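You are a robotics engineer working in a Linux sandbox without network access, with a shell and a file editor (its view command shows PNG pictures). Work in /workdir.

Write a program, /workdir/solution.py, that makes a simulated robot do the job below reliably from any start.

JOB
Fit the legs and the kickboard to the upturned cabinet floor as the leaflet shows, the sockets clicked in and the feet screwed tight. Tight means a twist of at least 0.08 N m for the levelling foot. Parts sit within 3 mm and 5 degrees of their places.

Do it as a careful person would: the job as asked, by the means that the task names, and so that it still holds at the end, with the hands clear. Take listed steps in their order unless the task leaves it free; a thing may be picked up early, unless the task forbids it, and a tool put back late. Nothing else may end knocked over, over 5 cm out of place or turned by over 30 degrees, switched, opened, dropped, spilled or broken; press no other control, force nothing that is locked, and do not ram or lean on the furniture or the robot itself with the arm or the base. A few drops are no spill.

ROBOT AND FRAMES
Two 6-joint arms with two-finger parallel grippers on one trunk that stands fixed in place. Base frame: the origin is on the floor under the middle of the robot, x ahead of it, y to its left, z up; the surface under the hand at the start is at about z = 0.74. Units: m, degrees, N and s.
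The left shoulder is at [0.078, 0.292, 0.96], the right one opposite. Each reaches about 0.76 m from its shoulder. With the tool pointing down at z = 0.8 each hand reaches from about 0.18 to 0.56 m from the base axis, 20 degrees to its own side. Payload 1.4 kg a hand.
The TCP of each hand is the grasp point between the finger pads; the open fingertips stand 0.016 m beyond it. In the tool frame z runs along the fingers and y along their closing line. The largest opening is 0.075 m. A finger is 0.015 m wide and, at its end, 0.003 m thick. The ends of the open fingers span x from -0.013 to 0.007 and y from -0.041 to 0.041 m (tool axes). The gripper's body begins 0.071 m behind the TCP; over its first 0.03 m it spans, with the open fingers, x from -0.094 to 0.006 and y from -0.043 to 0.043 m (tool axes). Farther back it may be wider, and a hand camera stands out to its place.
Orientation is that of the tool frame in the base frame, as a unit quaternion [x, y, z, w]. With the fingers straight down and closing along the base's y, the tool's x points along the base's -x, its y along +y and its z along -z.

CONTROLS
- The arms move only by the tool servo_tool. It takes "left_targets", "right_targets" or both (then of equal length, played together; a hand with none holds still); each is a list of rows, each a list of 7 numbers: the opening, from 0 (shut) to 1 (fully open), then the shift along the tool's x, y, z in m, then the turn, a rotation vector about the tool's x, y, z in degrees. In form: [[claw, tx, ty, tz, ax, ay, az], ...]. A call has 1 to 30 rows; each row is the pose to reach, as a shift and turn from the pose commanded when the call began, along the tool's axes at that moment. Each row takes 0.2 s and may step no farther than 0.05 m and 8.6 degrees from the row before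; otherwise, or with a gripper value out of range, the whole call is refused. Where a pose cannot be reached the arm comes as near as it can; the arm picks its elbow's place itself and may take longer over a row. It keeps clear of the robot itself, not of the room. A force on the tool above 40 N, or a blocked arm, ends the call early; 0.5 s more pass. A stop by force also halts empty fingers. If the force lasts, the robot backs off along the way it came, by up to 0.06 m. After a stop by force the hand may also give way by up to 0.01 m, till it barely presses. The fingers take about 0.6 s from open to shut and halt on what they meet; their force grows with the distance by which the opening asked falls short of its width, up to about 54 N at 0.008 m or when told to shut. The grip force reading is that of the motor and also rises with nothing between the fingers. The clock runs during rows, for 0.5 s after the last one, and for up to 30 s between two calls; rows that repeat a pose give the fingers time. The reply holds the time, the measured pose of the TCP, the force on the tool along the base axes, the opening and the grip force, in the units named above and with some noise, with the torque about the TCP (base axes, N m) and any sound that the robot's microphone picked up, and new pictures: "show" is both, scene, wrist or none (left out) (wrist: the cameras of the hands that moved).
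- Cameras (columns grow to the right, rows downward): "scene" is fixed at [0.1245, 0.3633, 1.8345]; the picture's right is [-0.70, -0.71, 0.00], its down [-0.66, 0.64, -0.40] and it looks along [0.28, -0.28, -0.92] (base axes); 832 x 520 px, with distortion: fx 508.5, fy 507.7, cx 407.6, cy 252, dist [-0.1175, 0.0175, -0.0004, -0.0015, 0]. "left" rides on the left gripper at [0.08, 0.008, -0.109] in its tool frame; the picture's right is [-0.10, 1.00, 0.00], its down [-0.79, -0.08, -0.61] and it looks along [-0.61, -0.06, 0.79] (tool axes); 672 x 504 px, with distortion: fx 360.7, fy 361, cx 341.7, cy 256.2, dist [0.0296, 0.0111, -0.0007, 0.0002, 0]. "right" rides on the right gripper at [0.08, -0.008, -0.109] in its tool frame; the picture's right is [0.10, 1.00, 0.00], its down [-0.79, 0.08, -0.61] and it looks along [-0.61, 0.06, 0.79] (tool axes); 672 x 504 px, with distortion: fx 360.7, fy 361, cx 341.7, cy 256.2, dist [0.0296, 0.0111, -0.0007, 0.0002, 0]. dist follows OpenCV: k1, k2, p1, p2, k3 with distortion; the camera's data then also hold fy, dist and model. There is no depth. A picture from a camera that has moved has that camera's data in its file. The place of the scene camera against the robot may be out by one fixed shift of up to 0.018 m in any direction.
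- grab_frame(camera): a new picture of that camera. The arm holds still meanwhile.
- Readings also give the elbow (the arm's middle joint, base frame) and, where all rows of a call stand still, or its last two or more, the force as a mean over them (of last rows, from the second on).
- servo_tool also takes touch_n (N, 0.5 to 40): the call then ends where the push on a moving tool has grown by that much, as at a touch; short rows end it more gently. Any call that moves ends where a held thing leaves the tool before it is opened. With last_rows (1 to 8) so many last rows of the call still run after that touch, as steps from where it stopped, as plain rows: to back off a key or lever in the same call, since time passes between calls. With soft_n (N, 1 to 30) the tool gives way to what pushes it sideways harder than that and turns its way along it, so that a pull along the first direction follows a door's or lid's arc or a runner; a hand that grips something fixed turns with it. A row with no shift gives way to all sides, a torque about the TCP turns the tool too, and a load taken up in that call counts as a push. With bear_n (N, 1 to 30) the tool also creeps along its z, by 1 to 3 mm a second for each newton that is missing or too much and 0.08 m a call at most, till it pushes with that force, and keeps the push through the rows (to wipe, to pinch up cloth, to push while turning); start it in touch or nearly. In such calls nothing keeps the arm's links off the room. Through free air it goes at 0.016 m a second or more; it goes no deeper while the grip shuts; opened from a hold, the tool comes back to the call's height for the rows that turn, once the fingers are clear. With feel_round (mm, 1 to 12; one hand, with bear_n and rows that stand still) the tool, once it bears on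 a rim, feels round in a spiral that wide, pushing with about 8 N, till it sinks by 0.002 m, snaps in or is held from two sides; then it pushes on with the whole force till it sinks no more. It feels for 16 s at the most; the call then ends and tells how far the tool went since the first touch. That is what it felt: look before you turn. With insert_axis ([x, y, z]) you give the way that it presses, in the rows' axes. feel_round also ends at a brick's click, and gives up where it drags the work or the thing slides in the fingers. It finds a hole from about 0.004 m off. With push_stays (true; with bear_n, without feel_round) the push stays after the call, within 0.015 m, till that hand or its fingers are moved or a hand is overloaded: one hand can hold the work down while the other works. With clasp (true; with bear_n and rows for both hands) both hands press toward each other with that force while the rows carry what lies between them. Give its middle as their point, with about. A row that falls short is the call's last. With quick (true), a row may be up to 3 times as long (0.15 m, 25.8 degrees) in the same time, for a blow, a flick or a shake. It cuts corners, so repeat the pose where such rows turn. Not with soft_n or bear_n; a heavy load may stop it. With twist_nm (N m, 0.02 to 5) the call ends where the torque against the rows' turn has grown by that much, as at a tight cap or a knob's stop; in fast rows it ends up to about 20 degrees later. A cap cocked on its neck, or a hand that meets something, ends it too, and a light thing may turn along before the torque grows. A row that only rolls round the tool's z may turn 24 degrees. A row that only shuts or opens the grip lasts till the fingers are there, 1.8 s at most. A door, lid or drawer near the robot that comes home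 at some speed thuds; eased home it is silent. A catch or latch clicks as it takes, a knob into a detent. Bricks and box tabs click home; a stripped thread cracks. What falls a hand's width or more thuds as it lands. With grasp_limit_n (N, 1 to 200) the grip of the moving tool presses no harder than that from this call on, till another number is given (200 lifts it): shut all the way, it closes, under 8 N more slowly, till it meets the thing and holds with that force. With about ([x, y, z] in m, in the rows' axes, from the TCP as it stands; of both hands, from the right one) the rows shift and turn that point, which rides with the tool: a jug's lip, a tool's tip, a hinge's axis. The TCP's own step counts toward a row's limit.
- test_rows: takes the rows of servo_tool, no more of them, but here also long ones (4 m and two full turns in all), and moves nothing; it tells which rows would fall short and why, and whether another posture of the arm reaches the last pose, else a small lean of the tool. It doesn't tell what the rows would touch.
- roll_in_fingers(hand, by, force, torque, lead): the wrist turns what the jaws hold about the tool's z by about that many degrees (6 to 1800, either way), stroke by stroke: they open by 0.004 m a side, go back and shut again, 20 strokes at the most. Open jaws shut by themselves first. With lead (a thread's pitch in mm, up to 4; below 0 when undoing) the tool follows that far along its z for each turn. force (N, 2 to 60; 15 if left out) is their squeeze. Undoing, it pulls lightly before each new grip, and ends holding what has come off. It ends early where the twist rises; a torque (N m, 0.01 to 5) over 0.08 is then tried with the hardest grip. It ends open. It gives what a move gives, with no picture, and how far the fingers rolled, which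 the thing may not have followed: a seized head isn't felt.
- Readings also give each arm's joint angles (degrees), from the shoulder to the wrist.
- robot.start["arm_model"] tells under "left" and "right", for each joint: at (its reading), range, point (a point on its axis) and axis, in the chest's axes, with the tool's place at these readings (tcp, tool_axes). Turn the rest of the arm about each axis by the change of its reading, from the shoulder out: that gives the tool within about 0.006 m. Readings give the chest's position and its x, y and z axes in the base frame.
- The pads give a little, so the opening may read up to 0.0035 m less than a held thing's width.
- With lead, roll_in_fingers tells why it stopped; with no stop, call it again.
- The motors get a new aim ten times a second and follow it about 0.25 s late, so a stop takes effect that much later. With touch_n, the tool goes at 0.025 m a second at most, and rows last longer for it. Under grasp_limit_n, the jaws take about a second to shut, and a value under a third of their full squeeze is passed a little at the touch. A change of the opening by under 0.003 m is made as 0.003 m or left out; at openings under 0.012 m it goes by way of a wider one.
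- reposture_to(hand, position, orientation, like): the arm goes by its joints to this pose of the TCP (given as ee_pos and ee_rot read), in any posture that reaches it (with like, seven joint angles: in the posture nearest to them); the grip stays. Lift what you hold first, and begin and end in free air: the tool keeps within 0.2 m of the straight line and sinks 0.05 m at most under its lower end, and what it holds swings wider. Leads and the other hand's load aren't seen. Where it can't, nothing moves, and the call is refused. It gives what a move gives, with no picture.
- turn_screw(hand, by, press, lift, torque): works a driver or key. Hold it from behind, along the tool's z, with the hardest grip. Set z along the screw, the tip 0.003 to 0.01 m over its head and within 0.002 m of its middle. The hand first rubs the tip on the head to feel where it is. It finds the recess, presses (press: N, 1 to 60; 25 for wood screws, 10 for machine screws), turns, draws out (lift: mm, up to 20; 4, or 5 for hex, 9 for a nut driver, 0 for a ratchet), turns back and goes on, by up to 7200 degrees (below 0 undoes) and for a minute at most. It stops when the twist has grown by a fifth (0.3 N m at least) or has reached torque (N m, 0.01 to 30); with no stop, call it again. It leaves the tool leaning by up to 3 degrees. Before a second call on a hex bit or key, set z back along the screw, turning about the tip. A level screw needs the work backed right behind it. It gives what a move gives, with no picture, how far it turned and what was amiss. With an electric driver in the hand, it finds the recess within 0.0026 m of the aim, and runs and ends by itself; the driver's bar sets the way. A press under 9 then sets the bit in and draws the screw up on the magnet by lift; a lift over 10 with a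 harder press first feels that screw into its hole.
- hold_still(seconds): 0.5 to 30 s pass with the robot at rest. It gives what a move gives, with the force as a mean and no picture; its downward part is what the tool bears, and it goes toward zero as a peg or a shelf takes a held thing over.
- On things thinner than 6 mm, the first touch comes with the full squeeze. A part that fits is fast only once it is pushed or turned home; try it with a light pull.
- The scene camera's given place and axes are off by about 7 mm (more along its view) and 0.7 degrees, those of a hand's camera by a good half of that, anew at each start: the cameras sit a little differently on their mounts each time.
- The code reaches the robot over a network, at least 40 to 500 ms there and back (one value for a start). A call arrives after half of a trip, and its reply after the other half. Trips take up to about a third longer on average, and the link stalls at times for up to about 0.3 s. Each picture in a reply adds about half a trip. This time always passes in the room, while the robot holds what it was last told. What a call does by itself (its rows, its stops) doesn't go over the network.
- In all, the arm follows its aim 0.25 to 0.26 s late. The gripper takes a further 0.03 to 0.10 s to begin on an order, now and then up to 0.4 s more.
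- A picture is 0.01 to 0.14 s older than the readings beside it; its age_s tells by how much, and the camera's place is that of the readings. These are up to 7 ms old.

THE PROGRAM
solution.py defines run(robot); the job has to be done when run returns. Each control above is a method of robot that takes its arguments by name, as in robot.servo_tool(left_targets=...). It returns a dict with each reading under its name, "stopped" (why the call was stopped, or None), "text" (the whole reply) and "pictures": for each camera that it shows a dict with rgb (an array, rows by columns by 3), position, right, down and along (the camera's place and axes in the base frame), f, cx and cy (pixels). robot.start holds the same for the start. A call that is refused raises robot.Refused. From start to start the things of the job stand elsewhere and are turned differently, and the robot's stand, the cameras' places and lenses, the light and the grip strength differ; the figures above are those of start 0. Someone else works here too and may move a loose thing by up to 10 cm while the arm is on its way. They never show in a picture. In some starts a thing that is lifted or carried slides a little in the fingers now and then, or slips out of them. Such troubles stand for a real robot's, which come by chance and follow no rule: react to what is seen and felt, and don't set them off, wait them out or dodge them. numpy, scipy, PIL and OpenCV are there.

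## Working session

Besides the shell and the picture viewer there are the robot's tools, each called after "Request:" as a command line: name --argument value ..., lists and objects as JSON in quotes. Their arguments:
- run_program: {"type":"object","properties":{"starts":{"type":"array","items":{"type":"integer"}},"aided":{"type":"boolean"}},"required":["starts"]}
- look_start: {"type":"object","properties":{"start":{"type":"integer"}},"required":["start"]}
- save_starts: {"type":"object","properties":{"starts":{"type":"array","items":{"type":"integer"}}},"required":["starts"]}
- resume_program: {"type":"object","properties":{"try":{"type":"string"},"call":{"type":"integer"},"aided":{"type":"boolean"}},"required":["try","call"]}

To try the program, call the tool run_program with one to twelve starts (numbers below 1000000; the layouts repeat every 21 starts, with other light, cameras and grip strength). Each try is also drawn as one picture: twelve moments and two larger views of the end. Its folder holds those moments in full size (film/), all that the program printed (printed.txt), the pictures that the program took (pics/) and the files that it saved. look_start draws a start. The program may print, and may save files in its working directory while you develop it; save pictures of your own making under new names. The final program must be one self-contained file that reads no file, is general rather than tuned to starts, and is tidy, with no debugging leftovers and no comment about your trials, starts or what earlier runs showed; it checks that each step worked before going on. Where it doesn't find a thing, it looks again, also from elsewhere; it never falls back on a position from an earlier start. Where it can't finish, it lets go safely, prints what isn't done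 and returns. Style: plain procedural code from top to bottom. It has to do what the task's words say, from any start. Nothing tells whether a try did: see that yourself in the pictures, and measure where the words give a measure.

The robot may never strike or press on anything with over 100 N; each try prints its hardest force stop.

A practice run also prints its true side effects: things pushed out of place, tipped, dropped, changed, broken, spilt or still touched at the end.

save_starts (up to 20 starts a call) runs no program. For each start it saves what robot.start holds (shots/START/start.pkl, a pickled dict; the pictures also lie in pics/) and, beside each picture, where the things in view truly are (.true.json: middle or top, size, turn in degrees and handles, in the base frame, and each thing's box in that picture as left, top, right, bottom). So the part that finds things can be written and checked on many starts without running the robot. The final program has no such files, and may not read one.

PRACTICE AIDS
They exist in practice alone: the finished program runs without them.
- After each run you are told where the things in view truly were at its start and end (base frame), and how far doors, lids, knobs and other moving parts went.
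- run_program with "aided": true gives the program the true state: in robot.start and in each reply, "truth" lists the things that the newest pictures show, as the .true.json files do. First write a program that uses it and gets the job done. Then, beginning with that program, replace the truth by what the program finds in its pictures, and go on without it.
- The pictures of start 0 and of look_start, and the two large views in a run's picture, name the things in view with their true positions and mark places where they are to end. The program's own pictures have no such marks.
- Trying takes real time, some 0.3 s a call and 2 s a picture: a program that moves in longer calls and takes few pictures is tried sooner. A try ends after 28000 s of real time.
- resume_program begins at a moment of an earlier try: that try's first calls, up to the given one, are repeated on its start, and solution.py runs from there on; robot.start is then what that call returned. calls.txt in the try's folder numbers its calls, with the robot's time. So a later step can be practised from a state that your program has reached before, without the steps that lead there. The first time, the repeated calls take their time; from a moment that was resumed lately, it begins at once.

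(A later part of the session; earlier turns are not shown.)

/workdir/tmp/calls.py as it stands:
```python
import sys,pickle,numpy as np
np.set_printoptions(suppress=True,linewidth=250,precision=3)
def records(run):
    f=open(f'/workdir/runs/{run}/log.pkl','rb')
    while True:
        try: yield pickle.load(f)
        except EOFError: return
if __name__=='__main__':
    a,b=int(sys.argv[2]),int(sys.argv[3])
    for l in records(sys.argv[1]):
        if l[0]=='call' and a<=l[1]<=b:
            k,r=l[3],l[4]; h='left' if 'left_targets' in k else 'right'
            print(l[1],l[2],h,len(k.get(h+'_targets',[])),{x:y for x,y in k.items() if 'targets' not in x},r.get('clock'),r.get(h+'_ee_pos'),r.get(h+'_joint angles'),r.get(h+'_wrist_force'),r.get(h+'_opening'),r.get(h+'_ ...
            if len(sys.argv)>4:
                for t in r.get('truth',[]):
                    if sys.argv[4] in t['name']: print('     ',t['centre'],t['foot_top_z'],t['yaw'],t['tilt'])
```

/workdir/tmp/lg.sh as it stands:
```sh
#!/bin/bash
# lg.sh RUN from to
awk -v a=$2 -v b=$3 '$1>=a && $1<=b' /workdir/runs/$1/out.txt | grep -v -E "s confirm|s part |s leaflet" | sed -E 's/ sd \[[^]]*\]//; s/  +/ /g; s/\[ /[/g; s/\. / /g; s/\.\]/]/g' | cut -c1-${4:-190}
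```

```bash
cd /workdir/tmp; cat n1.py; cat ../det.py; cat st.py; bash lg.sh 049_start116 330 460 | head -80
```

```text
import sys; sys.path.insert(0,'/workdir')
from det import *
import dev
dev.dbg=lambda *a:None
V=get('049_start116',1)
print(len(V), [v['call'] for v in V])
c=np.array([.262,-.372,.755]); ims=[]
for v in V:
    u=project(v,c[None])[0]; d=np.linalg.norm(v['pose'][:3,3]-c)
    if inside_picture(v,u,10) and (inverse(v['pose'])@np.r_[c,1])[2]>0:
        half=.05*360/d; s=150/half
        im=(255*np.clip(colours_of(v)*.85,0,1)**.7).astype(np.uint8)
        im=cv2.warpAffine(im,np.array([[s,0,150-u[0]*s],[0,s,150-u[1]*s]]),(300,300),flags=cv2.INTER_CUBIC)[::-1,::-1].copy()
        cv2.putText(im,'%s %.2f'%(v['call'][0],d),(3,14),0,.45,(255,255,0),1); ims.append(im)
while len(ims)%4: ims.append(ims[0]*0)
cv2.imwrite('tmp/a.png',np.vstack([np.hstack(ims[i:i+4]) for i in range(0,len(ims),4)])[...,::-1])
from dev import *
class R: pass
def get(run,n=-1):
    run='runs/'+run; L=readlog(run); w,a,s=pickle.loads([l for l in L if l[0]=='state'][-1][2]); WORLD.clear(); WORLD.update(w); ARMS.update(a); STANCE.update(s)
    for x in ARMS.values(): x['picture']['rgb']=np.zeros((504,672,3),np.uint8)
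    return [full_view(run,v) for v in [l for l in L if l[0]=='views'][n][2]]
def show(v): return np.ascontiguousarray((255*np.clip(v['rgb']*.85,0,1)**.7).astype(np.uint8)[::-1,::-1])
import sys; sys.path.insert(0,'/workdir'); sys.path.insert(0,'/workdir/tmp')
import dev as D
from dev import *
from calls import records
for _n in ('dbg','dbg_fit','dbg_arm','dbg_part','dbg_truth','dbg_plan','dbg_state','dbg_views','dbg_world'): setattr(D,_n,lambda *a:None)
def state(run,n):
    for l in records(run):
        if l[0]=='state' and l[1]==n:
            w,a,st=pickle.loads(l[2]); WORLD.clear(); WORLD.update(w,views=[]); ARMS.update(a); STANCE.update(st)
            for x in ARMS.values(): x['picture']['rgb']=np.zeros((504,672,3),np.uint8)
            return
    raise KeyError
330 873s lower -1 0 err -0.1 -0.3 -0.2 0.1 0 0 lag 0.6 1.5 0.7 -1 1.3 1 F 1 -1 4 T 0.02 0.04 0.1
331 875s lower -3 0 err -0.1 -0.1 -0.5 0.1 0 0 lag 0.4 1.7 0.9 -1.3 0.9 0.7 F -0 -2 6 T 0.04 0.03 0.09
333 878s open r tcp [354.7 -54.1 815.7] lag [0.3 0.7 0.3 -0.5 0.6 0.6] F [0.6 -0.2 1.6] T [-0.03, 0.04, 0.06] o 73.5 0
334 880s fit m foot 1.00 145 d [1.4 -1.2 2.3 0.1 -0.1 0.2] at [359.9 -51.6 758.3] 75.2 0.1
334 880s STATE step
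334 880s PLAN clip [203 -353 747] tilt 0 right seat None slant 12 pad [0 0 12] [-15 21 142 29 92 -11] to [257 18 756] tilt 0
336 891s fit m clip 0.73 174 d [1 -1.2 0.3 -0 -0.1 0.1] at [203.9 -354.3 739.9] -93.7 0.1
337 891s resync r [-0.2 1 0.6 -0.9 0.2 -0.6] [0.3 -0.1 0 0.1 -0 0.2]
339 896s fit m clip 0.85 88 d [0.7 0.1 -0 -0 -0 0.1] at [204.6 -354.2 739.9] -93.6 0.1
339 896s poised 16 r tcp [204.1 -353.4 777.3] err [-1.9 0.9 0.8 -0.1 0.4 -0.1] lag [0.3 0.9 0.8 -1.4 1.1 0.7] F [-0.4 -1.4 3.3] T [0.1, 0.05, 0.07] o 62.4 0.1
340 899s fit m clip 0.94 30 d [0.3 -0.8 0.1 -0 -0 0.2] at [204.9 -354.9 740 ] -93.5 0.1
340 899s at grasp r tcp [202.2 -353.9 760.4] err [-2.1 0.2 -0.2 -0.2 0.1 -0.2] lag [-0.4 1.1 0.4 -1 0.5 -0.8] F [0.5 1.5 2.8] T [0.07, 0.08, -0.08] o 62.4 0.2
342 903s shut r tcp [201.5 -353.6 760.5] lag [-0.2 0.5 0.1 -0.7 0.6 -0.3] F [1.3 1.1 2.2] T [-0.04, -0.01, -0.01] o 39.3 17.9
343 905s lifted r tcp [204.9 -354.8 795.6] err [3.3 -1.2 0.1 -0 -0 -0.1] lag [-0.1 -1.6 -0.4 0.8 0.6 -0.2] F [0.5 1.2 -4.4] T [0.02, -0.11, -0.03] o 39.3 17.7
344 905s ! servo_tool {'stopped': 'stopped in row 8 (right hand): the held thing left the tool; the commanded pose is now the measured one', 'stopped in row 8 (right hand)': 'the held thing 
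344 908s TROUBLE the right arm was stopped: stopped in row 8 (right hand): the held thing left the tool; the commanded pose is now the measured one
347 913s resync r [-0 -1 -0.7 1.2 -0.2 -0.2] [-0.1 0.1 0 -0.1 0 -0 ]
349 918s resync r [0.6 -0.4 0.8 -0.9 -1 -0.8] [-0.1 -0 0.1 -0.1 0.1 0.1]
351 924s resync r [-1.3 -0.1 0.6 1.5 0.4 -1.8] [0.2 0 0 0.1 -0.2 0.2]
353 928s resync r [-0.1 0.8 -1 1.5 -1.4 -1.8] [-0 -0 -0 -0.1 0 0.1]
355 933s resync r [0.3 1.7 -1.3 1.2 0.7 0.5] [-0.1 0.1 -0.2 0.2 -0.1 -0 ]
357 938s resync r [0.4 1.2 -0.6 -1 -1.2 -0.9] [-0.1 -0 -0.1 0.1 0.1 0.1]
360 946s resync r [0.4 -1 1.1 0.9 0.9 0.8] [-0.1 -0 0.1 -0.2 -0.1 -0 ]
362 950s resync r [-0.6 0.9 -0.6 0.7 0.8 0.5] [0.1 0 -0.1 0 -0 0.1]
364 955s resync r [0.6 1.1 -1.1 -0.9 -1.2 0.9] [-0.1 -0 -0 0.1 0.1 -0 ]
366 960s resync r [-0.4 1.4 -0.7 -0.7 0.9 -0.7] [0.1 0 -0.2 0.1 -0.1 0.1]
368 965s resync r [-0.4 -1.1 0.6 0.5 -1.2 -1.2] [0 0 0.1 -0.2 -0 0.1]
370 970s resync l [-0.1 -0.5 0.7 0.5 -0.7 -0.4] [-0.1 0 -0.1 0.1 -0 0 ]
373 978s resync l [0.3 1 1.2 1 -1.4 0.8] [-0 -0.1 0 -0.2 0.1 -0 ]
375 983s resync l [0.4 -1.4 1.5 -1.4 1 0.7] [-0.1 0 -0 -0 -0 0 ]
377 988s resync l [0.5 0.6 1.6 -1.5 1.1 -0.9] [-0 -0 -0.1 -0.2 0.1 -0.1]
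379 993s resync l [0.4 -1.3 -0.6 1 -1.2 -0.5] [0 0.1 -0 -0.1 0.2 0 ]
381 1000s resync l [-0.2 -0.5 1.3 -1.6 -1.2 -0.3] [0.1 -0 -0 0 0.1 0 ]
383 1006s resync l [-0.7 0.8 -1 1.2 -1.3 0.6] [0.1 -0 -0 -0.1 0.1 -0.1]
387 1018s resync l [0.2 1.4 -1.5 1.2 -1.2 -0.8] [-0 -0 0 -0.1 0 0 ]
388 1023s WORLD floor[331, -15, 748] block[429, -293, 762] board[506, 15, 802] stand[508, 16, 755] leaflet[725, -290, 872] foot[562, -305, 772] foot[358, -50, 787] foot[369, -416, 772] foot[
390 1047s resync r [-0.7 -0.1 -0.4 -0.1 -1.4 -1 ] [-0.1 0 -0 0 0.1 0.1]
392 1053s resync r [0.7 0.8 1.2 1.1 -1.1 -0.9] [-0.2 0 -0.1 -0 0.1 0 ]
394 1057s resync r [-0.5 1.3 -1.2 -0.8 0.9 -1.1] [0.1 -0 -0.1 0.1 -0 0.1]
396 1063s resync r [0.6 1.3 -1.2 1.4 -0.9 1.1] [-0.1 -0 -0.1 0 0.1 -0 ]
399 1072s resync r [-0.5 -1.4 0.9 1 0.7 0.6] [0.1 0.1 0.1 -0.2 -0 0 ]
401 1077s resync r [-0.5 -1.3 0.8 -0.7 -1.1 -1.1] [0.1 0.1 0 -0 0 0.1]
403 1084s resync r [-0.3 2.2 -1.9 1.1 -1.3 -1.3] [0 -0.1 -0.1 0 0 0.1]
405 1089s resync l [0.7 -0.4 0.7 -1.2 1.6 0.7] [0 -0 0 0 -0.1 -0 ]
407 1094s resync l [0.6 1 0.9 -0.8 0.9 0.9] [-0.1 -0 -0 0 -0.1 0 ]
410 1102s resync l [0.3 1 -1.1 1.4 -1.1 -0.8] [-0 -0 0 -0.1 0 0 ]
412 1106s resync l [0.4 1.1 -0.8 -0.7 1 0.7] [-0 0 -0 -0.1 -0.1 -0.1]
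414 1112s resync l [-0.5 0.6 0.1 0.7 -1.2 0.8] [0.1 -0.1 -0 0 0 -0.1]
417 1120s resync l [0.3 -2 0.9 -0.8 0.9 0.8] [0 0.1 0 0 -0 -0 ]
418 1126s WORLD floor[331, -15, 748] block[429, -293, 762] board[506, 15, 802] stand[508, 16, 755] leaflet[725, -290, 872] foot[562, -305, 772] foot[358, -50, 787] foot[369, -416, 772] foot[
419 1126s resync l [0.5 -1.3 1.8 0.4 -1.2 0.9] [0.1 -0.1 0.3 0.1 0 -0 ]
421 1150s resync r [-0 -0.3 0.1 -0.5 0.4 0.7] [0.1 -0 0 0 0 -0 ]
423 1156s resync r [-0.6 0.9 0.6 1.5 0.8 0.8] [0.1 -0 -0.1 0 -0.2 -0 ]
425 1161s resync r [0.4 0.8 -0.7 1.4 -1.2 -1 ] [-0.1 -0.1 -0.1 0 0.1 -0 ]
427 1166s resync r [0.3 1.4 -0.6 0.6 0.7 0.9] [-0.1 0.1 -0.4 0.1 -0.1 -0 ]
430 1174s resync r [-0.6 -1.6 1 0.5 -1.3 -1.2] [0 -0.1 0.3 -0.1 -0 -0 ]
432 1180s resync r [-0.4 -1.9 1.9 -1.2 0.8 0.9] [0.1 0 0.1 0 -0 0 ]
434 1185s resync r [-0.4 1.1 -0.8 0.8 -1.4 -1 ] [0.1 -0.1 0 -0.3 -0 0.1]
436 1190s resync l [-0.4 -0.6 0.2 -1.4 -0.7 -0.5] [-0 0 -0 0 0 -0]
438 1196s resync l [-0.6 0.9 1.2 -1.1 -1.1 1 ] [0.3 -0.1 0 0 0.1 0 ]
440 1200s resync l [-0.7 1 -1.3 1.3 -1.1 -0.8] [0 -0 -0 -0.1 -0 -0 ]
442 1206s resync l [0.4 0.9 -0.7 -1.1 0.9 -0.9] [0 -0.1 0.1 -0 -0.1 0.1]
444 1211s resync l [0.2 -1.1 1.6 -1.5 0.9 0.4] [0 0 -0 0.1 -0 0 ]
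447 1219s resync l [-0.6 1 -1.1 1 -1.2 0.7] [0.1 -0 0 -0.1 0.1 -0 ]
448 1224s WORLD floor[331, -15, 748] block[429, -293, 762] board[506, 15, 802] stand[508, 16, 755] leaflet[725, -290, 872] foot[562, -305, 772] foot[358, -50, 787] foot[369, -416, 772] foot[
448 1224s STATE step
448 1224s TROUBLE a clip isn't to be found
449 1224s resync l [-0.7 1.2 -1.2 1 0.9 0.8] [-0 0.2 -0.5 0 0 -0 ]
451 1260s resync r [0 -0.7 0.9 -1.4 0.5 0.6] [0.1 -0 0.1 -0 0.1 -0.1]
453 1265s resync r [-0.1 1.1 0.9 1.2 -1 1.3] [0.2 -0.1 0 -0.1 0.1 -0 ]
455 1271s resync r [0.1 -1.4 -0.9 1.1 -1.2 0.5] [-0.1 0 0.1 -0.1 0.1 -0.1]
457 1276s resync r [-0.2 1 1.3 -1.1 1 1.1] [0.1 -0 -0.1 0.1 -0.1 -0 ]
459 1281s resync r [0.7 -1.2 1.3 0.9 -1.1 -0.3] [-0.1 0 0.1 -0.1 0.2 0 ]
```

```bash
cd /workdir; ls runs | sed 's/_start.*//' | uniq -c | tr '\n' ' '; echo; for r in runs/04[3-9]_start*; do echo "$r: $(grep -h TROUBLE $r/out.txt 2>/dev/null | cut -c1-110 | sed 's/stopped in row.*hand)://' | awk '{$2="";$3=""; print}' | head -4 | tr '\n' '|')"; done
```

```text
      1 002       1 004       1 005       3 006       1 007       1 008       1 009       1 010       1 011       1 012       2 013       2 014       1 015       1 016       3 017       2 018       2 019       2 020       2 021       2 022       1 023       1 024       1 025       1 026       1 027      11 028      10 029       1 030       4 031       6 032      12 033       9 034       1 035       1 036       1 037       1 038       1 039       9 040       1 041       1 042       1 043       1 044      12 045       1 046       1 047      12 048      12 049       1 050 
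runs/043_start45: 
runs/044_start45: 
runs/045_start67: 
runs/045_start68: 321   the clip hasn't stayed in its place|448   a foot isn't where it was|
runs/045_start69: 
runs/045_start70: 
runs/045_start71: 313   a clip isn't where it was|504   a foot isn't where it was|
runs/045_start73: 
runs/045_start74: 675   a foot isn't where it was|719   no hand can take a foot to its place|765   no hand can take a foot to its place|810   no hand can take a foot to its place|
runs/045_start76: 532   the right arm was stopped: the held thing left the tool; the|1010   the board isn't where it should be|
runs/045_start77: 
runs/045_start78: 448   a foot isn't where it was|
runs/045_start79: 325   a clip isn't where it was|796   the right arm was stopped: out of reach|
runs/045_start80: 
runs/046_start76: 
runs/047_start76: 
runs/048_start102: 
runs/048_start103: 632   a foot isn't where it was|
runs/048_start104: 891   the left arm was stopped: out of reach|
runs/048_start84: 121   a socket isn't where it was|342   the socket doesn't go into its place|533   the socket doesn't go into its place|
runs/048_start85: 136   the fingers missed the socket|
runs/048_start86: 451   a foot isn't where it was|504   a foot isn't where it was|556   a foot isn't where it was|604   a foot isn't where it was|
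runs/048_start87: 
runs/048_start91: 201   a socket isn't where it was|850   the board sticks in its stand|
runs/048_start93: 
runs/048_start95: 150   the left arm was stopped: the held thing left the tool; the com|206   the left arm was stopped: the held thing left the tool; the com|292   the left arm was stopped: the held thing left the tool; the com|349   a socket isn't where it was|
runs/048_start96: 
runs/048_start97: 
runs/049_start105: 786   the board doesn't go down on the clips|
runs/049_start106: 
runs/049_start107: 
runs/049_start108: 
runs/049_start109: 
runs/049_start112: 692   a foot isn't where it was|
runs/049_start116: 344   the right arm was stopped: the held thing left the tool; the c|448   a clip isn't to be found|555   a clip isn't to be found|663   a clip isn't to be found|
runs/049_start118: 
runs/049_start119: 
runs/049_start122: 123   the fingers missed the socket|253   the fingers missed the socket|311   the fingers missed the socket|359   no hand can take a socket to its place|
runs/049_start124: 642   a foot isn't where it was|
runs/049_start125: 
```

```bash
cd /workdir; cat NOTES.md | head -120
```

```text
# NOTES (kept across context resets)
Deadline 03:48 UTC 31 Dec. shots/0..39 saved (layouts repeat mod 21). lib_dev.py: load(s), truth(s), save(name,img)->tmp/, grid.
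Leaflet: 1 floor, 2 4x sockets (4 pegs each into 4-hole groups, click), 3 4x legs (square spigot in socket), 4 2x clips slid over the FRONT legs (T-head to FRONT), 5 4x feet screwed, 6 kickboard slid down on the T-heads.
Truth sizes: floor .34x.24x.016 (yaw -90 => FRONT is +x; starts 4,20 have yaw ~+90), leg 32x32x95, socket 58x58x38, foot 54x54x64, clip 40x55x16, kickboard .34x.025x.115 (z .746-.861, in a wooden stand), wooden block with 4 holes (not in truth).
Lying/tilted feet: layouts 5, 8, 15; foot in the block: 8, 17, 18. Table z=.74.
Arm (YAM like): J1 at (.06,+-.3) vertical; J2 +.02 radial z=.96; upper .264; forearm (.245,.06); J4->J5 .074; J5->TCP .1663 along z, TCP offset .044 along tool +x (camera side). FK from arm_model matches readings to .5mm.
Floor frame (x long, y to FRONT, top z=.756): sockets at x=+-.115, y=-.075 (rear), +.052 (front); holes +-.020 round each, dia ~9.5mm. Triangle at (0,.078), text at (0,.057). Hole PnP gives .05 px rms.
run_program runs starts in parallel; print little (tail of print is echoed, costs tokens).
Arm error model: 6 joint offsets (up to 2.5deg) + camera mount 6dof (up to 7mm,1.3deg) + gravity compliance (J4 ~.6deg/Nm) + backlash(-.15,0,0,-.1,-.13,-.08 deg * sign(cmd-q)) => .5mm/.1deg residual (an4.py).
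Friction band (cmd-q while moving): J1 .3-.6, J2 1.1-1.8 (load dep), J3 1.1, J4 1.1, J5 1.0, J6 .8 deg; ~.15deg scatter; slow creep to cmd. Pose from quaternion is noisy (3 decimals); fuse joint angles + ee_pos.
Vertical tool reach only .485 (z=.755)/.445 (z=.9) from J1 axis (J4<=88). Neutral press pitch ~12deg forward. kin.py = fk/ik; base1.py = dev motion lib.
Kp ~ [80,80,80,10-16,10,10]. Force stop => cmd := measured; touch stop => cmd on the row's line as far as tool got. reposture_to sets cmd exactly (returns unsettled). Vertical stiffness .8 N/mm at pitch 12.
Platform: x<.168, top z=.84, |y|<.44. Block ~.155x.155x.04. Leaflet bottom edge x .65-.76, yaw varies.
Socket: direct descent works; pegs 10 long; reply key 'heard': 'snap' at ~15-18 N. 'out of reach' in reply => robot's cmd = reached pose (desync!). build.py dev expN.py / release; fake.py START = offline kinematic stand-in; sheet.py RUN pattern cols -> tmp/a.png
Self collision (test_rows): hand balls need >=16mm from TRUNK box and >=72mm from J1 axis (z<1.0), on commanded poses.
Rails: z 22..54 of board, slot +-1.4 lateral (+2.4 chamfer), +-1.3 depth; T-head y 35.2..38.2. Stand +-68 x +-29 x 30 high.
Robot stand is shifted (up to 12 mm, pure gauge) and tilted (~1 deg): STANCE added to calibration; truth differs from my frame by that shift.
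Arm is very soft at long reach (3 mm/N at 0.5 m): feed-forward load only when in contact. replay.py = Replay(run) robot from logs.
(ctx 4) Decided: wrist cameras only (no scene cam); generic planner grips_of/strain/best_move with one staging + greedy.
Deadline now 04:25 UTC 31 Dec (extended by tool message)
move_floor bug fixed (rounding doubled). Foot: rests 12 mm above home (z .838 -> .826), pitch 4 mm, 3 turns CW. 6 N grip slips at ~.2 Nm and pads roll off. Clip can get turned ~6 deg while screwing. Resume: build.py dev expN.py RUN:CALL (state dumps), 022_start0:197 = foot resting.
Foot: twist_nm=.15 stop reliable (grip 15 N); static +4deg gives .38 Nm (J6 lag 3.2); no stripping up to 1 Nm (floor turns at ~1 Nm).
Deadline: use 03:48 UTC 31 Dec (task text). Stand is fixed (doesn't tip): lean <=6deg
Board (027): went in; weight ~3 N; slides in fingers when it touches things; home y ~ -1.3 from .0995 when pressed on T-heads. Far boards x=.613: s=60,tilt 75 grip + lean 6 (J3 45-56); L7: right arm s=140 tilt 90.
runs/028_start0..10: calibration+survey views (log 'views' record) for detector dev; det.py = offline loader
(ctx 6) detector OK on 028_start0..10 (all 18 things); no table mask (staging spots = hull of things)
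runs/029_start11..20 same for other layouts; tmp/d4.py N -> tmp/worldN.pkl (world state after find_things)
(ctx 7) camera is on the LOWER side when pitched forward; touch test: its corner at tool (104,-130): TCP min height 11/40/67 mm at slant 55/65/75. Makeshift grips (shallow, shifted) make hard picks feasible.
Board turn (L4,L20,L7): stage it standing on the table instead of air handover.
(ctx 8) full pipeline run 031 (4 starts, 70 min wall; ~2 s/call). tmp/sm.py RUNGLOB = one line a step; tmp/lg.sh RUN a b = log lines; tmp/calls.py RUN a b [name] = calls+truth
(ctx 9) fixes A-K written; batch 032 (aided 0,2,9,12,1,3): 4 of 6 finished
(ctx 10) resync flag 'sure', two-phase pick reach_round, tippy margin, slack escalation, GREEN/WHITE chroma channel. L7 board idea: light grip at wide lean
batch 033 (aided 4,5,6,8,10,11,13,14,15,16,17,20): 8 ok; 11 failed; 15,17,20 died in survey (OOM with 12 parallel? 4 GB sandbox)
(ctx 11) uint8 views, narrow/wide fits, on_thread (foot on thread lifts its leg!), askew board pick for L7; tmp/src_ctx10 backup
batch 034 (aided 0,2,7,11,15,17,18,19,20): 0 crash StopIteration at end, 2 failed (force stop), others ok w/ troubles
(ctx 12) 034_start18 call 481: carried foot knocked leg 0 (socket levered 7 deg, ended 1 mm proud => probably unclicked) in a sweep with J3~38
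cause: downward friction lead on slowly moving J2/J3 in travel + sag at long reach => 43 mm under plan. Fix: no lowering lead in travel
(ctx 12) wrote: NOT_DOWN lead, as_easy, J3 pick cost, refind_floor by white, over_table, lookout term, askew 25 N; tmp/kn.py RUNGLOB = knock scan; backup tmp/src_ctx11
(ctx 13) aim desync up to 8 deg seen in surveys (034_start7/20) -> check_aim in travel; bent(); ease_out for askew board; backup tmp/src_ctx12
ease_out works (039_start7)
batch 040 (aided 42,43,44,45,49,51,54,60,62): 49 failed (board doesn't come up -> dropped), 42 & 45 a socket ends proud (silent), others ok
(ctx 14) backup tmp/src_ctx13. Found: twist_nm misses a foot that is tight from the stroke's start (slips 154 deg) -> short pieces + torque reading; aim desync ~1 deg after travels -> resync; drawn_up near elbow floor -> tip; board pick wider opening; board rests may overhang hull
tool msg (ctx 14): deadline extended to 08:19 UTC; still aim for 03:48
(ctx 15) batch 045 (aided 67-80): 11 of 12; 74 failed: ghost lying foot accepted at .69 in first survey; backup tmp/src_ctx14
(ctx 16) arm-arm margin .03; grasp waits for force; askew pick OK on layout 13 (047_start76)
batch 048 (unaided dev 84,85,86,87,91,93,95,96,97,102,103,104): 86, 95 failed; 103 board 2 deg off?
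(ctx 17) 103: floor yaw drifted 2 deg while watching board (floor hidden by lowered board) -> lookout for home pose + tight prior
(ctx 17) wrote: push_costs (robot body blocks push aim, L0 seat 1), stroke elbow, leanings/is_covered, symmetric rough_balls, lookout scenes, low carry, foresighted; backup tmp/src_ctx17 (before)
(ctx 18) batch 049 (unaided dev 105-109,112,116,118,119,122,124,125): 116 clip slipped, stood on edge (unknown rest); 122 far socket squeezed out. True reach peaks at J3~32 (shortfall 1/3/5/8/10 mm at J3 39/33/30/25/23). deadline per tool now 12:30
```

```bash
cd /workdir; for r in runs/*_start17 runs/*_start80 runs/049_start122 runs/*_start38; do [ -f $r/out.txt ] && { echo $r; grep -A16 "PLAN socket \[8[01]" $r/out.txt | cut -c1-200 | head -40; }; done; cat src/p30_arm.py
```

```text
runs/029_start17
runs/030_start17
runs/033_start17
runs/034_start17
138 390s PLAN socket [800. 246. 755.] tilt 0 left seat None slant 64 pad [-9.  4. 38.] [ 4. 85. 34. -2. 89. -1.] to [400. -54. 756.] tilt 0
139 402s fit m socket 0.69 137 d [ 1.   0.2 -0.7 -0.2 -0.   0.5] sd [0.4 0.1 0.1 0.2 0.3 0.2] at [800.4 246.  735.8] 17.6 0.2
141 406s fit m socket 0.60 135 d [ 1.1 -1.2  0.4  0.   0.   0.2] sd [0.3 0.1 0.1 0.2 0.4 0.3] at [801.6 244.8 736.2] 17.8 0.2
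141 406s poised 20 l tcp [771.3 248.5 792.1] err [-0.7 -0.3 -0.4 -0.   0.2  0.2] lag [ 0.5  2.1  0.7 -1.4  1.1  0.7] F [1.4 0.8 3. ] T [0.09, 0.11, -0.13] o 66.3 0
142 409s fit m socket 0.75 187 d [ 3.5 -1.4  0.8  0.1  0.   0.1] sd [0.2 0.1 0.1 0.1 0.2 0.2] at [803.9 244.6 736.6] 17.7 0.1
142 409s at grasp l tcp [783.3 247.4 777. ] err [-2.7  1.1  0.5 -0.2 -0.6  0.1] lag [ 0.3  2.3 -1.9  1.8 -0.9 -0.7] F [-14.8   0.9   4. ] T [-0.05, -0.08, 0.11] o 66.3 0
143 411s shut l tcp [784.6 247.4 777.9] lag [ 0.3  0.5  0.4 -0.1 -0.4 -0.2] F [ 8.6 -0.1  1.8] T [0.03, 0.86, -0.11] o 41.5 54
145 420s fit m socket 0.76 158 d [ 1.5  0.8  1.5  0.2  0.3 -0.3] sd [0.2 0.1 0.  0.1 0.1 0.2] at [441.1 -93.3 787.8] 43.8 1.1
145 420s fit m socket 0.33 67 d [ 3.6  1.8  7.1  3.2 -5.9 -0.4] sd [0.4 0.2 0.1 0.2 0.3 0.3] at [443.1 -92.3 786.4] 43.7 6.4
145 420s fit m socket 0.28 55 d [ 0.6  1.1  0.1  0.5  1.1 -0.6] sd [0.4 0.2 0.1 0.3 0.3 0.4] at [440.2 -93.1 772.4] 43.5 1.9
145 420s fit m socket 0.76 160 d [ 8.4  3.5  4.2  3.8 -9.  -0.4] sd [0.2 0.1 0.  0.1 0.1 0.2] at [441.  -93.3 787.8] 43.8 1.1
145 420s fit m socket 0.39 91 d [ 4.1  2.4  3.1  1.8 -0.6  0.6] sd [0.3 0.2 0.1 0.2 0.2 0.3] at [436.6 -94.4 779.7] 44.9 9.4
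145 420s fit m socket 0.28 65 d [ 3.2  1.7  1.   0.6 -1.3 -1.4] sd [0.4 0.2 0.1 0.2 0.4 0.5] at [435.8 -95.1 770.6] 42.7 9.1
145 420s fit m socket 0.76 157 d [-4.9 -1.6 -2.5 -3.4  9.6 -0.2] sd [0.2 0.1 0.  0.1 0.1 0.2] at [441.1 -93.3 787.8] 43.8 1.0
145 420s fit m socket 0.37 76 d [-4.5 -0.7  6.1  1.5 -2.2 -2.2] sd [0.5 0.2 0.1 0.2 0.3 0.4] at [441.5 -92.4 789.4] 41.8 12.2
145 420s fit m socket 0.26 55 d [-1.6  1.1 -0.3  1.1  3.1  2.3] sd [0.6 0.3 0.1 0.3 0.4 0.4] at [444.4 -90.6 776. ] 46.1 7.6
145 420s fit m socket 0.37 82 d [ 1.4  2.7  1.   3.3 -4.3  2.1] sd [0.3 0.1 0.1 0.2 0.3 0.5] at [426.6 -96.9 783.3] 46.5 15.3
runs/045_start80
207 513s PLAN socket [801. 245. 758.] tilt 0 left seat None slant 64 pad [-9.  4. 38.] [ 4. 86. 31. -1. 88. -1.] to [457.   7. 756.] tilt 0
208 522s fit m socket 0.91 92 d [ 0.4 -0.6 -1.3  0.1 -0.  -1.1] sd [0.5 0.1 0.2 0.2 0.5 0.8] at [801.6 244.  737.3] 15.4 0.0
209 522s resync l [-0.4  1.9  0.3 -0.5 -1.5 -1. ] [ 0.1 -0.2  0.1  0.1  0.1  0. ]
211 528s fit m socket 0.68 153 d [ 0.9 -0.8 -0.7  0.   0.   2.5] sd [0.2 0.1 0.1 0.1 0.2 0.3] at [802.4 243.2 736.6] 17.8 0.0
211 528s poised 20 l tcp [772.2 247.2 793.8] err [-0.9  0.2 -0.3  0.2  0.1 -0.1] lag [ 0.6  2.1  0.7 -1.3  1.2  1. ] F [1.7 0.5 2.6] T [0.04, 0.12, -0.11] o 66.4 0
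212 531s fit m socket 0.76 203 d [ 4.4 -1.  -0.3 -0.   0.   2.1] sd [0.2 0.1 0.  0.1 0.1 0.2] at [806.  242.9 737. ] 17.4 0.0
212 531s at grasp l tcp [784.  246.1 777.2] err [-4.   1.3  0.4 -0.  -0.3 -0.1] lag [ 0.4  2.1 -1.5  1.2  0.9  1. ] F [-14.6   1.2   3.5] T [0.04, -0.14, -0.07] o 66.4 0
213 533s fit m socket 0.73 189 d [ 4.3 -0.4 -0.1  0.   0.   0. ] sd [0.2 0.1 0.  0.1 0.1 0.2] at [810.2 242.5 736.9] 17.4 0.0
213 533s at grasp l tcp [786.5 245.9 777. ] err [-1.5  1.1  0.2  0.1 -0.1  0. ] lag [ 0.6  2.2 -1.6  1.2  1.2  0.7] F [-12.1   1.4   3.6] T [0.01, -0.13, -0.1] o 66.4 0.2
214 536s shut l tcp [787.7 245.5 778.1] lag [0.3 0.6 0.1 0.2 0.7 0.6] F [9.  0.  1.7] T [0.08, 0.78, -0.13] o 41.3 53.7
215 539s lifted l tcp [785.6 245.5 801.8] err [ -2.1   0.  -11.3   0.1   1.2  -0. ] lag [ 0.3 -3.4  2.4 -2.6  0.7  0.6] F [14.2 -0.4 -3.7] T [0.01, 0.14, -0.02] o 41.3 54.1
216 539s resync l [ 0.2 -3.5  2.5 -2.3  0.4  0.3] [-0.  -0.2  0.7 -0.4 -0.1 -0. ]
218 548s fit m socket 0.71 120 d [-2.8 -4.9  1.4 -0.  -0.  -0.7] sd [0.2 0.3 0.1 0.1 0.2 0.2] at [414.4 -35.7 823.7] -91.1 2.1
218 548s fit m socket 0.71 120 d [-2.8 -4.9  8.4 -0.  -0.  -0.7] sd [0.2 0.3 0.1 0.1 0.2 0.2] at [414.4 -35.7 823.7] -91.1 2.1
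218 548s fit m socket 0.23 38 d [-0.7 -0.6  0.4 -0.8  0.2 -1.6] sd [0.5 0.8 0.1 0.3 0.4 0.5] at [416.5 -31.4 808.7] -92.0 2.0
218 548s fit m socket 0.71 119 d [ -5.9 -11.5   3.8  -9.1   4.   -1. ] sd [0.1 0.3 0.1 0.1 0.2 0.2] at [414.5 -35.6 823.7] -91.1 2.1
218 548s fit m socket 0.31 59 d [ 6.8 20.3  3.3 -2.8 -2.   4.3] sd [0.3 0.4 0.1 0.3 0.4 0.2] at [427.1  -3.7 816.1] -85.7 10.2
runs/049_start122
298 766s PLAN socket [806. 247. 756.] tilt 0 left seat None slant 64 pad [-9.  4. 38.] [ 4. 90. 23.  3. 89. -0.] to [456.  10. 756.] tilt 0
299 766s resync l [-1.  -0.5  1.5 -0.9  0.9 -1.1] [ 0.1 -0.1  0.2  0.  -0.   0.1]
300 788s fit m socket 1.00 67 d [ 4.9 -1.9 -0.9  0.   0.  -0.5] sd [0.5 0.1 0.1 0.3 0.5 2.9] at [810.7 245.2 735.8] 17.2 0.1
301 788s resync l [-0.1  2.   1.2 -0.9  1.   0.8] [ 0.  -0.1 -0.   0.1 -0.1  0. ]
303 795s fit m socket 0.69 155 d [2.7 0.1 1.1 0.  0.  1.4] sd [0.2 0.1 0.1 0.1 0.2 0.2] at [813.4 245.3 736.9] 18.6 0.1
303 795s poised 20 l tcp [779.1 246.6 783.7] err [-3.1 -0.9 -8.9  0.   1.   0. ] lag [ 0.4  1.5 -0.1 -1.4  1.   0.6] F [-3.7  0.9  2.3] T [0.03, 0.16, -0.15] o 65.9 0.1
304 795s resync l [ 0.4  1.9  0.7 -1.1  0.9  0.6] [-0.1 -0.2  0.2 -0.2 -0.1 -0.1]
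306 802s fit m socket 0.68 156 d [3.4 0.  0.7 0.1 0.  1.3] sd [0.2 0.1 0.1 0.1 0.2 0.2] at [814.  245.2 736.5] 18.6 0.2
306 802s poised 20 l tcp [782.  248.4 790.8] err [-0.2  0.9 -1.8  0.2  0.3 -0.1] lag [ 0.5  1.3  0.7 -1.8  1.1  0.9] F [-3.9  0.9  2.4] T [0.0, 0.15, -0.13] o 65.9 0
307 805s fit m socket 0.76 185 d [11.5 -0.4  0.6  0.   0.   1.3] sd [0.2 0.1 0.  0.1 0.1 0.2] at [822.2 244.7 736.4] 18.5 0.1
307 805s at grasp l tcp [790.5 247.6 784. ] err [-13.7   1.4   7.8   0.   -1.2  -0.1] lag [0.3 1.  0.5 0.3 0.7 1. ] F [-9.6  1.5  3.7] T [0.02, -0.1, -0.09] o 65.9 0
308 808s fit m socket 0.75 181 d [ 0.6  0.1  0.3  0.   0.  -0. ] sd [0.2 0.1 0.  0.1 0.1 0.2] at [822.8 244.9 736.7] 18.5 0.1
308 808s at grasp l tcp [790.8 247.4 784.4] err [-14.    1.1   7.9  -0.   -1.2  -0.1] lag [ 0.3  0.4  1.5 -0.1  1.1  0.9] F [-0.2  0.8  1.1] T [-0.01, -0.07, -0.12] o 65.9 0
309 810s fit m socket 0.71 179 d [-1.1 -0.   0.1  0.   0.  -0.2] sd [0.2 0.1 0.1 0.1 0.1 0.2] at [821.7 244.9 736.7] 18.3 0.2
309 810s at grasp l tcp [787.  247.6 774.9] err [-17.8   1.3  -1.6   0.1   0.2  -0.2] lag [ 0.3 -0.2  1.4 -0.7  0.7  0.6] F [8.3 0.4 1.7] T [0.07, 0.95, -0.16] o 65.9 0.1
310 813s shut l tcp [786.2 247.1 774.8] lag [ 0.2  0.1  0.1 -1.   0.5  0.4] F [1.7 0.6 0.8] T [-0.01, 0.21, -0.09] o 0 41.1
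311 815s TROUBLE the fingers missed the socket
# ---------------------------------------------------------------- arm geometry

SHOULDER = {hand: np.array([0.06, 0.3 * SIDE[hand], 0.9599]) for hand in HANDS}
LOWEST = np.array([-100, -50, 24, -84, 6, -114]) * DEG
HIGHEST = np.array([125, 114, 168, 84, 174, 114]) * DEG
MIDWAY = np.array([20, 30, 90, 40, 90, 0]) * DEG
DOWN = np.diag([-1.0, 1.0, -1.0])
# Carries poses as an arm reads them to where they are; the robot doesn't stand quite level.
STANCE = {hand: np.eye(4) for hand in HANDS}


def chain(hand, q):
    """Tool pose, joint places and joint axes; q may hold many postures."""
    side, q = SIDE[hand], np.asarray(q)
    base = STANCE[hand][:3, :3] @ rot_z(-side * q[..., 0])
    upper = base @ rot_y(q[..., 1])
    fore = upper @ rot_y(q[..., 2] - np.pi / 2)
    wrist = fore @ rot_y(q[..., 3])
    swung = wrist @ rot_z(side * (q[..., 4] - np.pi / 2))
    rolled = swung @ rot_x(-side * q[..., 5])
    links = [0 * base[..., 0], 0.02 * base[..., 0], 0.264 * upper[..., 2],
             fore @ (0.245, 0, 0.06), 0.074 * wrist[..., 0], 0 * base[..., 0]]
    places = apply(STANCE[hand], SHOULDER[hand]) + np.cumsum(np.stack(links, -2), -2)
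    axes = np.stack([-side * base[..., 2], base[..., 1], base[..., 1], base[..., 1],
                     side * wrist[..., 2], -side * swung[..., 0]], -2)
    tool = frame(rolled @ rot_y(np.pi / 2), places[..., 5, :] + rolled @ (0.1663, 0, -0.044))
    return tool, places, axes


def tool_at(hand, q):
    return chain(hand, q)[0]


def jacobian(hand, q, point=None):
    tool, places, axes = chain(hand, q)
    levers = (tool[..., None, :3, 3] if point is None else point) - places
    return np.swapaxes(np.concatenate([np.cross(axes, levers), axes], -1), -1, -2)


def joints_for(hand, tool):
    """The posture for each tool pose; the elbow comes out straight where it is too far."""
    tool = inverse(STANCE[hand]) @ tool
    side, turn = SIDE[hand], tool[..., :3, :3]
    centre = tool[..., :3, 3] - turn @ (0.044, 0, 0.1663) - SHOULDER[hand]
    bearing = np.arctan2(centre[..., 1], centre[..., 0])
    local = rot_z(-bearing) @ turn
    dip = wrap(np.arctan2(-local[..., 2, 2], local[..., 0, 2]) - np.pi / 2) + np.pi / 2
    swing = np.arcsin(np.clip(local[..., 1, 2], -1, 1))
    rest = rot_z(-swing) @ rot_y(-dip) @ local
    roll = np.arctan2(rest[..., 2, 1], rest[..., 1, 1])
    out = np.hypot(centre[..., 0], centre[..., 1]) - 0.02 - 0.074 * np.cos(dip)
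    up = centre[..., 2] + 0.074 * np.sin(dip)
    upper, fore = 0.264, np.hypot(0.245, 0.06)
    bend = np.arccos(np.clip((out ** 2 + up ** 2 - upper ** 2 - fore ** 2) / (2 * upper * fore),
                             -1, 1))
    lift = np.arctan2(out, up) - np.arctan2(fore * np.sin(bend), upper + fore * np.cos(bend))
    elbow = bend + np.arctan2(0.06, 0.245)
    return np.stack([-side * bearing, lift, elbow, dip - lift - elbow + np.pi / 2,
                     np.pi / 2 + side * swing, -side * roll], -1)


def leeway(q):
    """The angle that is left to the nearest joint limit."""
    return np.minimum(q - LOWEST, HIGHEST - q).min(-1)


def bent(q, least):
    """The posture with the elbow bent at least so far, and the tool about where it was."""
    return q + np.maximum(least - q[..., 2:3], 0) * np.array([0, -0.49, 1, -0.51, 0, 0])


def bearing_of(hand, point):
    away = point - SHOULDER[hand]
    return np.arctan2(away[..., 1], away[..., 0])


def hand_turn(yaw, pitch, lean=0.0):
    """Fingers down, pitched away from the camera's side, then turned about the vertical."""
    return rot_z(yaw) @ rot_y(-np.asarray(pitch)) @ rot_x(lean) @ DOWN


def weight_torques(hand, q):
    tool, places, axes = chain(hand, q)
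    middles = (places[..., 1:4, :] + places[..., 2:5, :]) / 2
    masses = [(1.47, middles[..., 0, :], 2), (0.98, middles[..., 1, :], 3),
              (0.47, middles[..., 2, :], 4), (1.0, places[..., 5, :] + 0.07 * tool[..., :3, 2], 6)]
    return sum((np.cross(point[..., None, :] - places, -9.8 * mass * UP) * axes).sum(-1)
               * (np.arange(6) < carriers) for mass, point, carriers in masses)


# An arm's errors: joint offsets, the camera's seat, sag per N m, joint gains, and its stance.
ERRORS = np.r_[np.zeros(12), np.array([0, 0.02, 0.12, 0.4, 0.15, 0]) * DEG, np.zeros(11)]
ERROR_SPREAD = np.r_[np.full(6, 1.6 * DEG), spread(3, 0.6),
                     np.array([0.01, 0.03, 0.1, 0.3, 0.5, 0.01]) * DEG, np.full(6, 0.003),
                     0.002, 0.002, 0.004, 0.6 * DEG, 0.9 * DEG]
PLAY = np.array([0.15, 0.02, 0.0, 0.09, 0.13, 0.07]) * DEG


def joint_error(hand, q, way, errors):
    """True minus read joint angles; way tells to which side each motor pulls."""
    return (errors[:6] + errors[12:18] * weight_torques(hand, q) + errors[18:24] * (q - MIDWAY)
            - PLAY * way)


def stance_of(hand, errors):
    return moved(frame(place=SHOULDER[hand]), np.r_[errors[24:], 0]) @ frame(place=-SHOULDER[hand])
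```

```bash
cd /workdir; grep -h -E "waiting|sliding|PLAN board|TROUBLE|^[0-9]+ [0-9]+s board|lower" runs/049_start105/out.txt | awk '$1>735' | cut -c1-170; for r in runs/048_start* runs/049_start*; do echo "$r $(grep -c waiting $r/out.txt) $(grep -c 'sliding 28' $r/out.txt)"; done | tr '\n' ';'
```

```text
736 1906s sliding 28 [[-0.6, -0.0, 26.5], [-0.6, 0.7, 25.1]]
737 1909s lower 22 0 err 0.8 0.2 20.2 0.2 -0.1 0 lag 0.6 0.3 0.5 1 -2.5 -0 F 5 -1 0 T 0.33 -0.04 0.1
738 1909s sliding 22 [[0.1, -0.1, 20.1], [0.1, 0.7, 20.1]]
739 1912s lower 16 0 err 0.5 -0.2 19.7 -0 -0 0.1 lag 0.6 0.6 1.3 0 -1.8 -0.1 F 3 0 3 T -0.05 0.06 0.09
740 1912s sliding 16 [[0.3, 1.5, 20.2], [0.3, 0.8, 20.1]]
741 1916s lower 11 0 err 1.4 0.1 19.6 0.1 -0.3 0 lag 0.6 0.9 2 -0.7 -2 1.4 F 5 -1 6 T 0.3 0.06 -0.11
742 1916s sliding 11 [[-0.2, 1.7, 19.8], [-0.2, 2.1, 19.4]]
743 1920s lower 38 0 err 2.4 0.1 34.3 0.1 -0.3 0 lag 0.4 -2.8 -2.2 1.7 -1.1 -0.6 F -1 1 -8 T -0.01 -0.11 0.13
747 1925s waiting [[-1.0, 2.8, 29.0], [-1.0, 2.7, 28.1]]
748 1927s lower 28 0 err 1.3 -1.5 22.9 0.3 -0.1 -0 lag 0.5 -3.1 0.3 1.6 -1 1.2 F 10 -4 -4 T 0.01 -0.08 -0.1
749 1927s sliding 28 [[0.9, 0.2, 22.4], [0.9, 0.8, 20.8]]
750 1930s lower 22 0 err 0.3 -1.1 20 0.1 -0 0.2 lag -0.2 -2.7 0.3 1.3 -2.4 -0.3 F 9 -5 -2 T 0.07 -0.08 0.08
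751 1930s sliding 22 [[1.0, 0.1, 20.8], [1.0, 0.9, 19.9]]
752 1933s lower 16 0 err 0.8 -1.3 18.9 0.1 -0.1 -0.2 lag -0.2 0.2 1.2 0.2 -2.4 -0 F 4 -2 2 T 0.31 0.02 0.01
753 1933s sliding 16 [[0.9, 1.9, 19.6], [0.9, 1.2, 19.8]]
754 1937s lower 11 0 err 1.5 -0.7 19.2 -0.1 -0.3 0 lag 0.1 0.8 1.5 -0.4 -1.8 1.3 F 5 -3 6 T 0.43 0.09 -0.1
755 1937s sliding 11 [[0.7, 2.2, 19.7], [0.7, 2.0, 19.4]]
756 1941s lower 38 0 err 2.6 0.8 36.3 0.2 -0.2 0.3 lag -0.2 -2.9 -2 1.2 -1.1 -0.8 F -1 0 -8 T 0 -0.13 0.03
760 1946s waiting [[-0.2, 6.1, 35.1], [-0.2, 6.9, 35.1]]
761 1950s lower 28 0 err 0.4 -0.9 23.6 0.1 -0 0 lag 0.6 0.1 0 1.7 -2.4 1.3 F 4 -1 -2 T 0.08 -0.13 0
762 1950s sliding 28 [[1.1, 0.7, 23.1], [1.1, 0.5, 23.2]]
763 1952s lower 22 0 err 1.1 -1 20.8 -0.1 -0 0 lag 0.5 -2.6 0.5 1.1 -1.8 1 F 9 -4 -2 T 0.12 -0.04 0.02
764 1952s sliding 22 [[0.9, 0.6, 20.1], [0.9, 0.7, 20.2]]
765 1956s lower 16 0 err 0.2 -0.6 19.1 0.1 0 -0.1 lag 0.4 0.4 1.3 0 -1.9 1.1 F 4 -1 4 T 0.24 0.03 -0.05
766 1956s sliding 16 [[1.0, 0.9, 20.3], [1.0, 0.7, 20.2]]
767 1960s lower 11 0 err 1.7 -0.3 19.4 0 -0.3 0.1 lag -0.1 0.8 1.8 -0.5 -2.4 1 F 5 -2 6 T 0.32 0.1 -0.1
768 1960s sliding 11 [[0.6, 2.0, 19.6], [0.6, 2.1, 19.5]]
769 1964s lower 38 0 err 2.6 0.2 37.4 0.1 -0.3 0.1 lag -0.3 -2.8 -1.8 1 -1.2 -0.6 F -2 1 -8 T 0 -0.1 0.08
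773 1968s waiting [[-2.1, 5.6, 32.5], [-2.1, 5.9, 31.8]]
776 1973s waiting [[1.7, 5.3, 32.6], [1.6, 4.8, 33.5]]
777 1977s lower 28 0 err 1 0.3 24.5 0.3 0.1 -0.1 lag 0.6 0.1 0.4 1.2 -0.6 1.4 F 3 0 -2 T 0.01 -0.06 -0.07
778 1977s sliding 28 [[-0.3, 0.3, 25.3], [-0.3, 0.8, 23.7]]
779 1980s lower 22 0 err 1 -0.1 21.5 -0 0.1 0.2 lag -0.1 -2.5 0.5 1 -2.4 -0.1 F 7 -4 -3 T 0.18 -0.14 0.1
780 1980s sliding 22 [[0.6, 0.4, 20.6], [0.6, 0.4, 21.1]]
781 1983s lower 16 0 err 0.4 -1.2 18.8 -0.1 0 -0 lag 0.6 0.6 0.9 0.4 -0.3 0.4 F 3 0 1 T -0.32 0.02 0.08
782 1983s sliding 16 [[0.8, 0.9, 19.5], [0.8, 1.3, 20.1]]
783 1987s lower 11 0 err 1.7 -2.9 18.6 -0.5 -0.2 0.3 lag 0.5 1 1.4 0.1 -1.3 0.6 F 3 1 4 T -0.3 0.03 -0.06
784 1987s sliding 11 [[1.2, 1.2, 17.4], [1.2, 3.0, 18.6]]
785 1991s lower 38 0 err 2.1 -0.5 34.5 0.1 -0.1 0 lag 0.2 -2.9 -2.2 1.5 -1.2 -0.6 F -1 1 -8 T 0.01 -0.15 0.11
786 1991s TROUBLE the board doesn't go down on the clips
802 2034s lower -1 0 err -0.1 -0.4 -0.3 -0 0.1 -0 lag 0.2 0.2 0.4 -1.8 0.3 0.4 F 1 0 -1 T -0.03 0.11 -0.02
803 2035s lower -3 0 err -0.1 -0.5 -0.1 -0 0.1 -0 lag 0.1 -0.3 0.6 -2.2 0.3 0.3 F 3 0 1 T 0 0.56 -0.03
849 2149s PLAN board [513. 297. 797.] tilt 0 left seat 0 slant 12 pad [  0.   0. 103.] [ 0. 44. 76. 50. 90.  0.]
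869 2204s waiting [[0.1, 2.8, 30.5], [0.1, 2.7, 32.2]]
870 2207s lower 28 0 err -0.3 0.2 25.7 0.5 -0 -0.1 lag 0.5 0.2 0.4 1.2 -0.5 1.2 F -0 2 -2 T 0.01 -0.04 -0.22
871 2207s sliding 28 [[0.0, 0.2, 27.3], [0.0, -0.1, 25.4]]
872 2210s lower 22 0 err -0.7 0.4 19.7 0.3 0.2 0 lag -0.2 0.2 0.5 1.1 -2.4 -0.1 F -2 1 -2 T 0.11 -0.1 0.09
873 2210s sliding 22 [[-0.1, -0.2, 20.0], [-0.1, -0.4, 19.0]]
874 2213s lower 16 0 err 0.8 0 17.7 0 0.1 -0.1 lag 0 -2.5 1.1 0.5 -1.7 0.5 F 7 -4 -3 T 0.12 -0.07 0.04
875 2213s sliding 16 [[-0.2, -0.3, 17.1], [-0.2, -0.4, 16.3]]
876 2217s lower 11 0 err -1.3 0.8 5.6 0.4 0.4 -0 lag 0.6 -0.2 0.4 1.2 -0.2 1.2 F 4 -1 -2 T -0.01 0.02 -0.07
877 2217s sliding 11 [[-1.0, -0.9, 6.8], [-1.0, -0.8, 5.2]]
878 2219s lower 5 0 err 0.9 0.1 4.4 0.1 0 0 lag 0.3 -2.8 0.4 -1.2 -0.9 0.4 F 7 -4 -3 T 0.1 0.01 0.02
879 2219s sliding 5 [[0.4, 0.8, 4.5], [0.4, 0.7, 4.0]]
880 2222s lower -1 2 err -1.3 -0.2 -1.4 0.2 0.3 -0 lag -0.5 0.7 0.8 -1.4 -0.9 0.3 F -0 -1 3 T 0.32 -0.01 -0.09
881 2222s sliding -1 [[0.8, -0.4, 0.3], [0.8, -0.9, 0.2]]
885 2228s board [[0.9, -0.7, -0.0], [0.9, -1.1, 0.2]]
runs/048_start102 1 1;runs/048_start103 3 1;runs/048_start104 6 2;runs/048_start84 1 1;runs/048_start85 1 1;runs/048_start86 0 0;runs/048_start87 2 1;runs/048_start91 6 1;runs/048_start93 1 1;runs/048_start95 0 0;runs/048_start96 3 1;runs/048_start97 1 1;runs/049_start105 7 6;runs/049_start106 1 1;runs/049_start107 2 1;runs/049_start108 3 1;runs/049_start109 1 1;runs/049_start112 3 1;runs/049_start116 0 0;runs/049_start118 2 1;runs/049_start119 1 1;runs/049_start122 0 0;runs/049_start124 2 1;runs/049_start125 2 1;
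```

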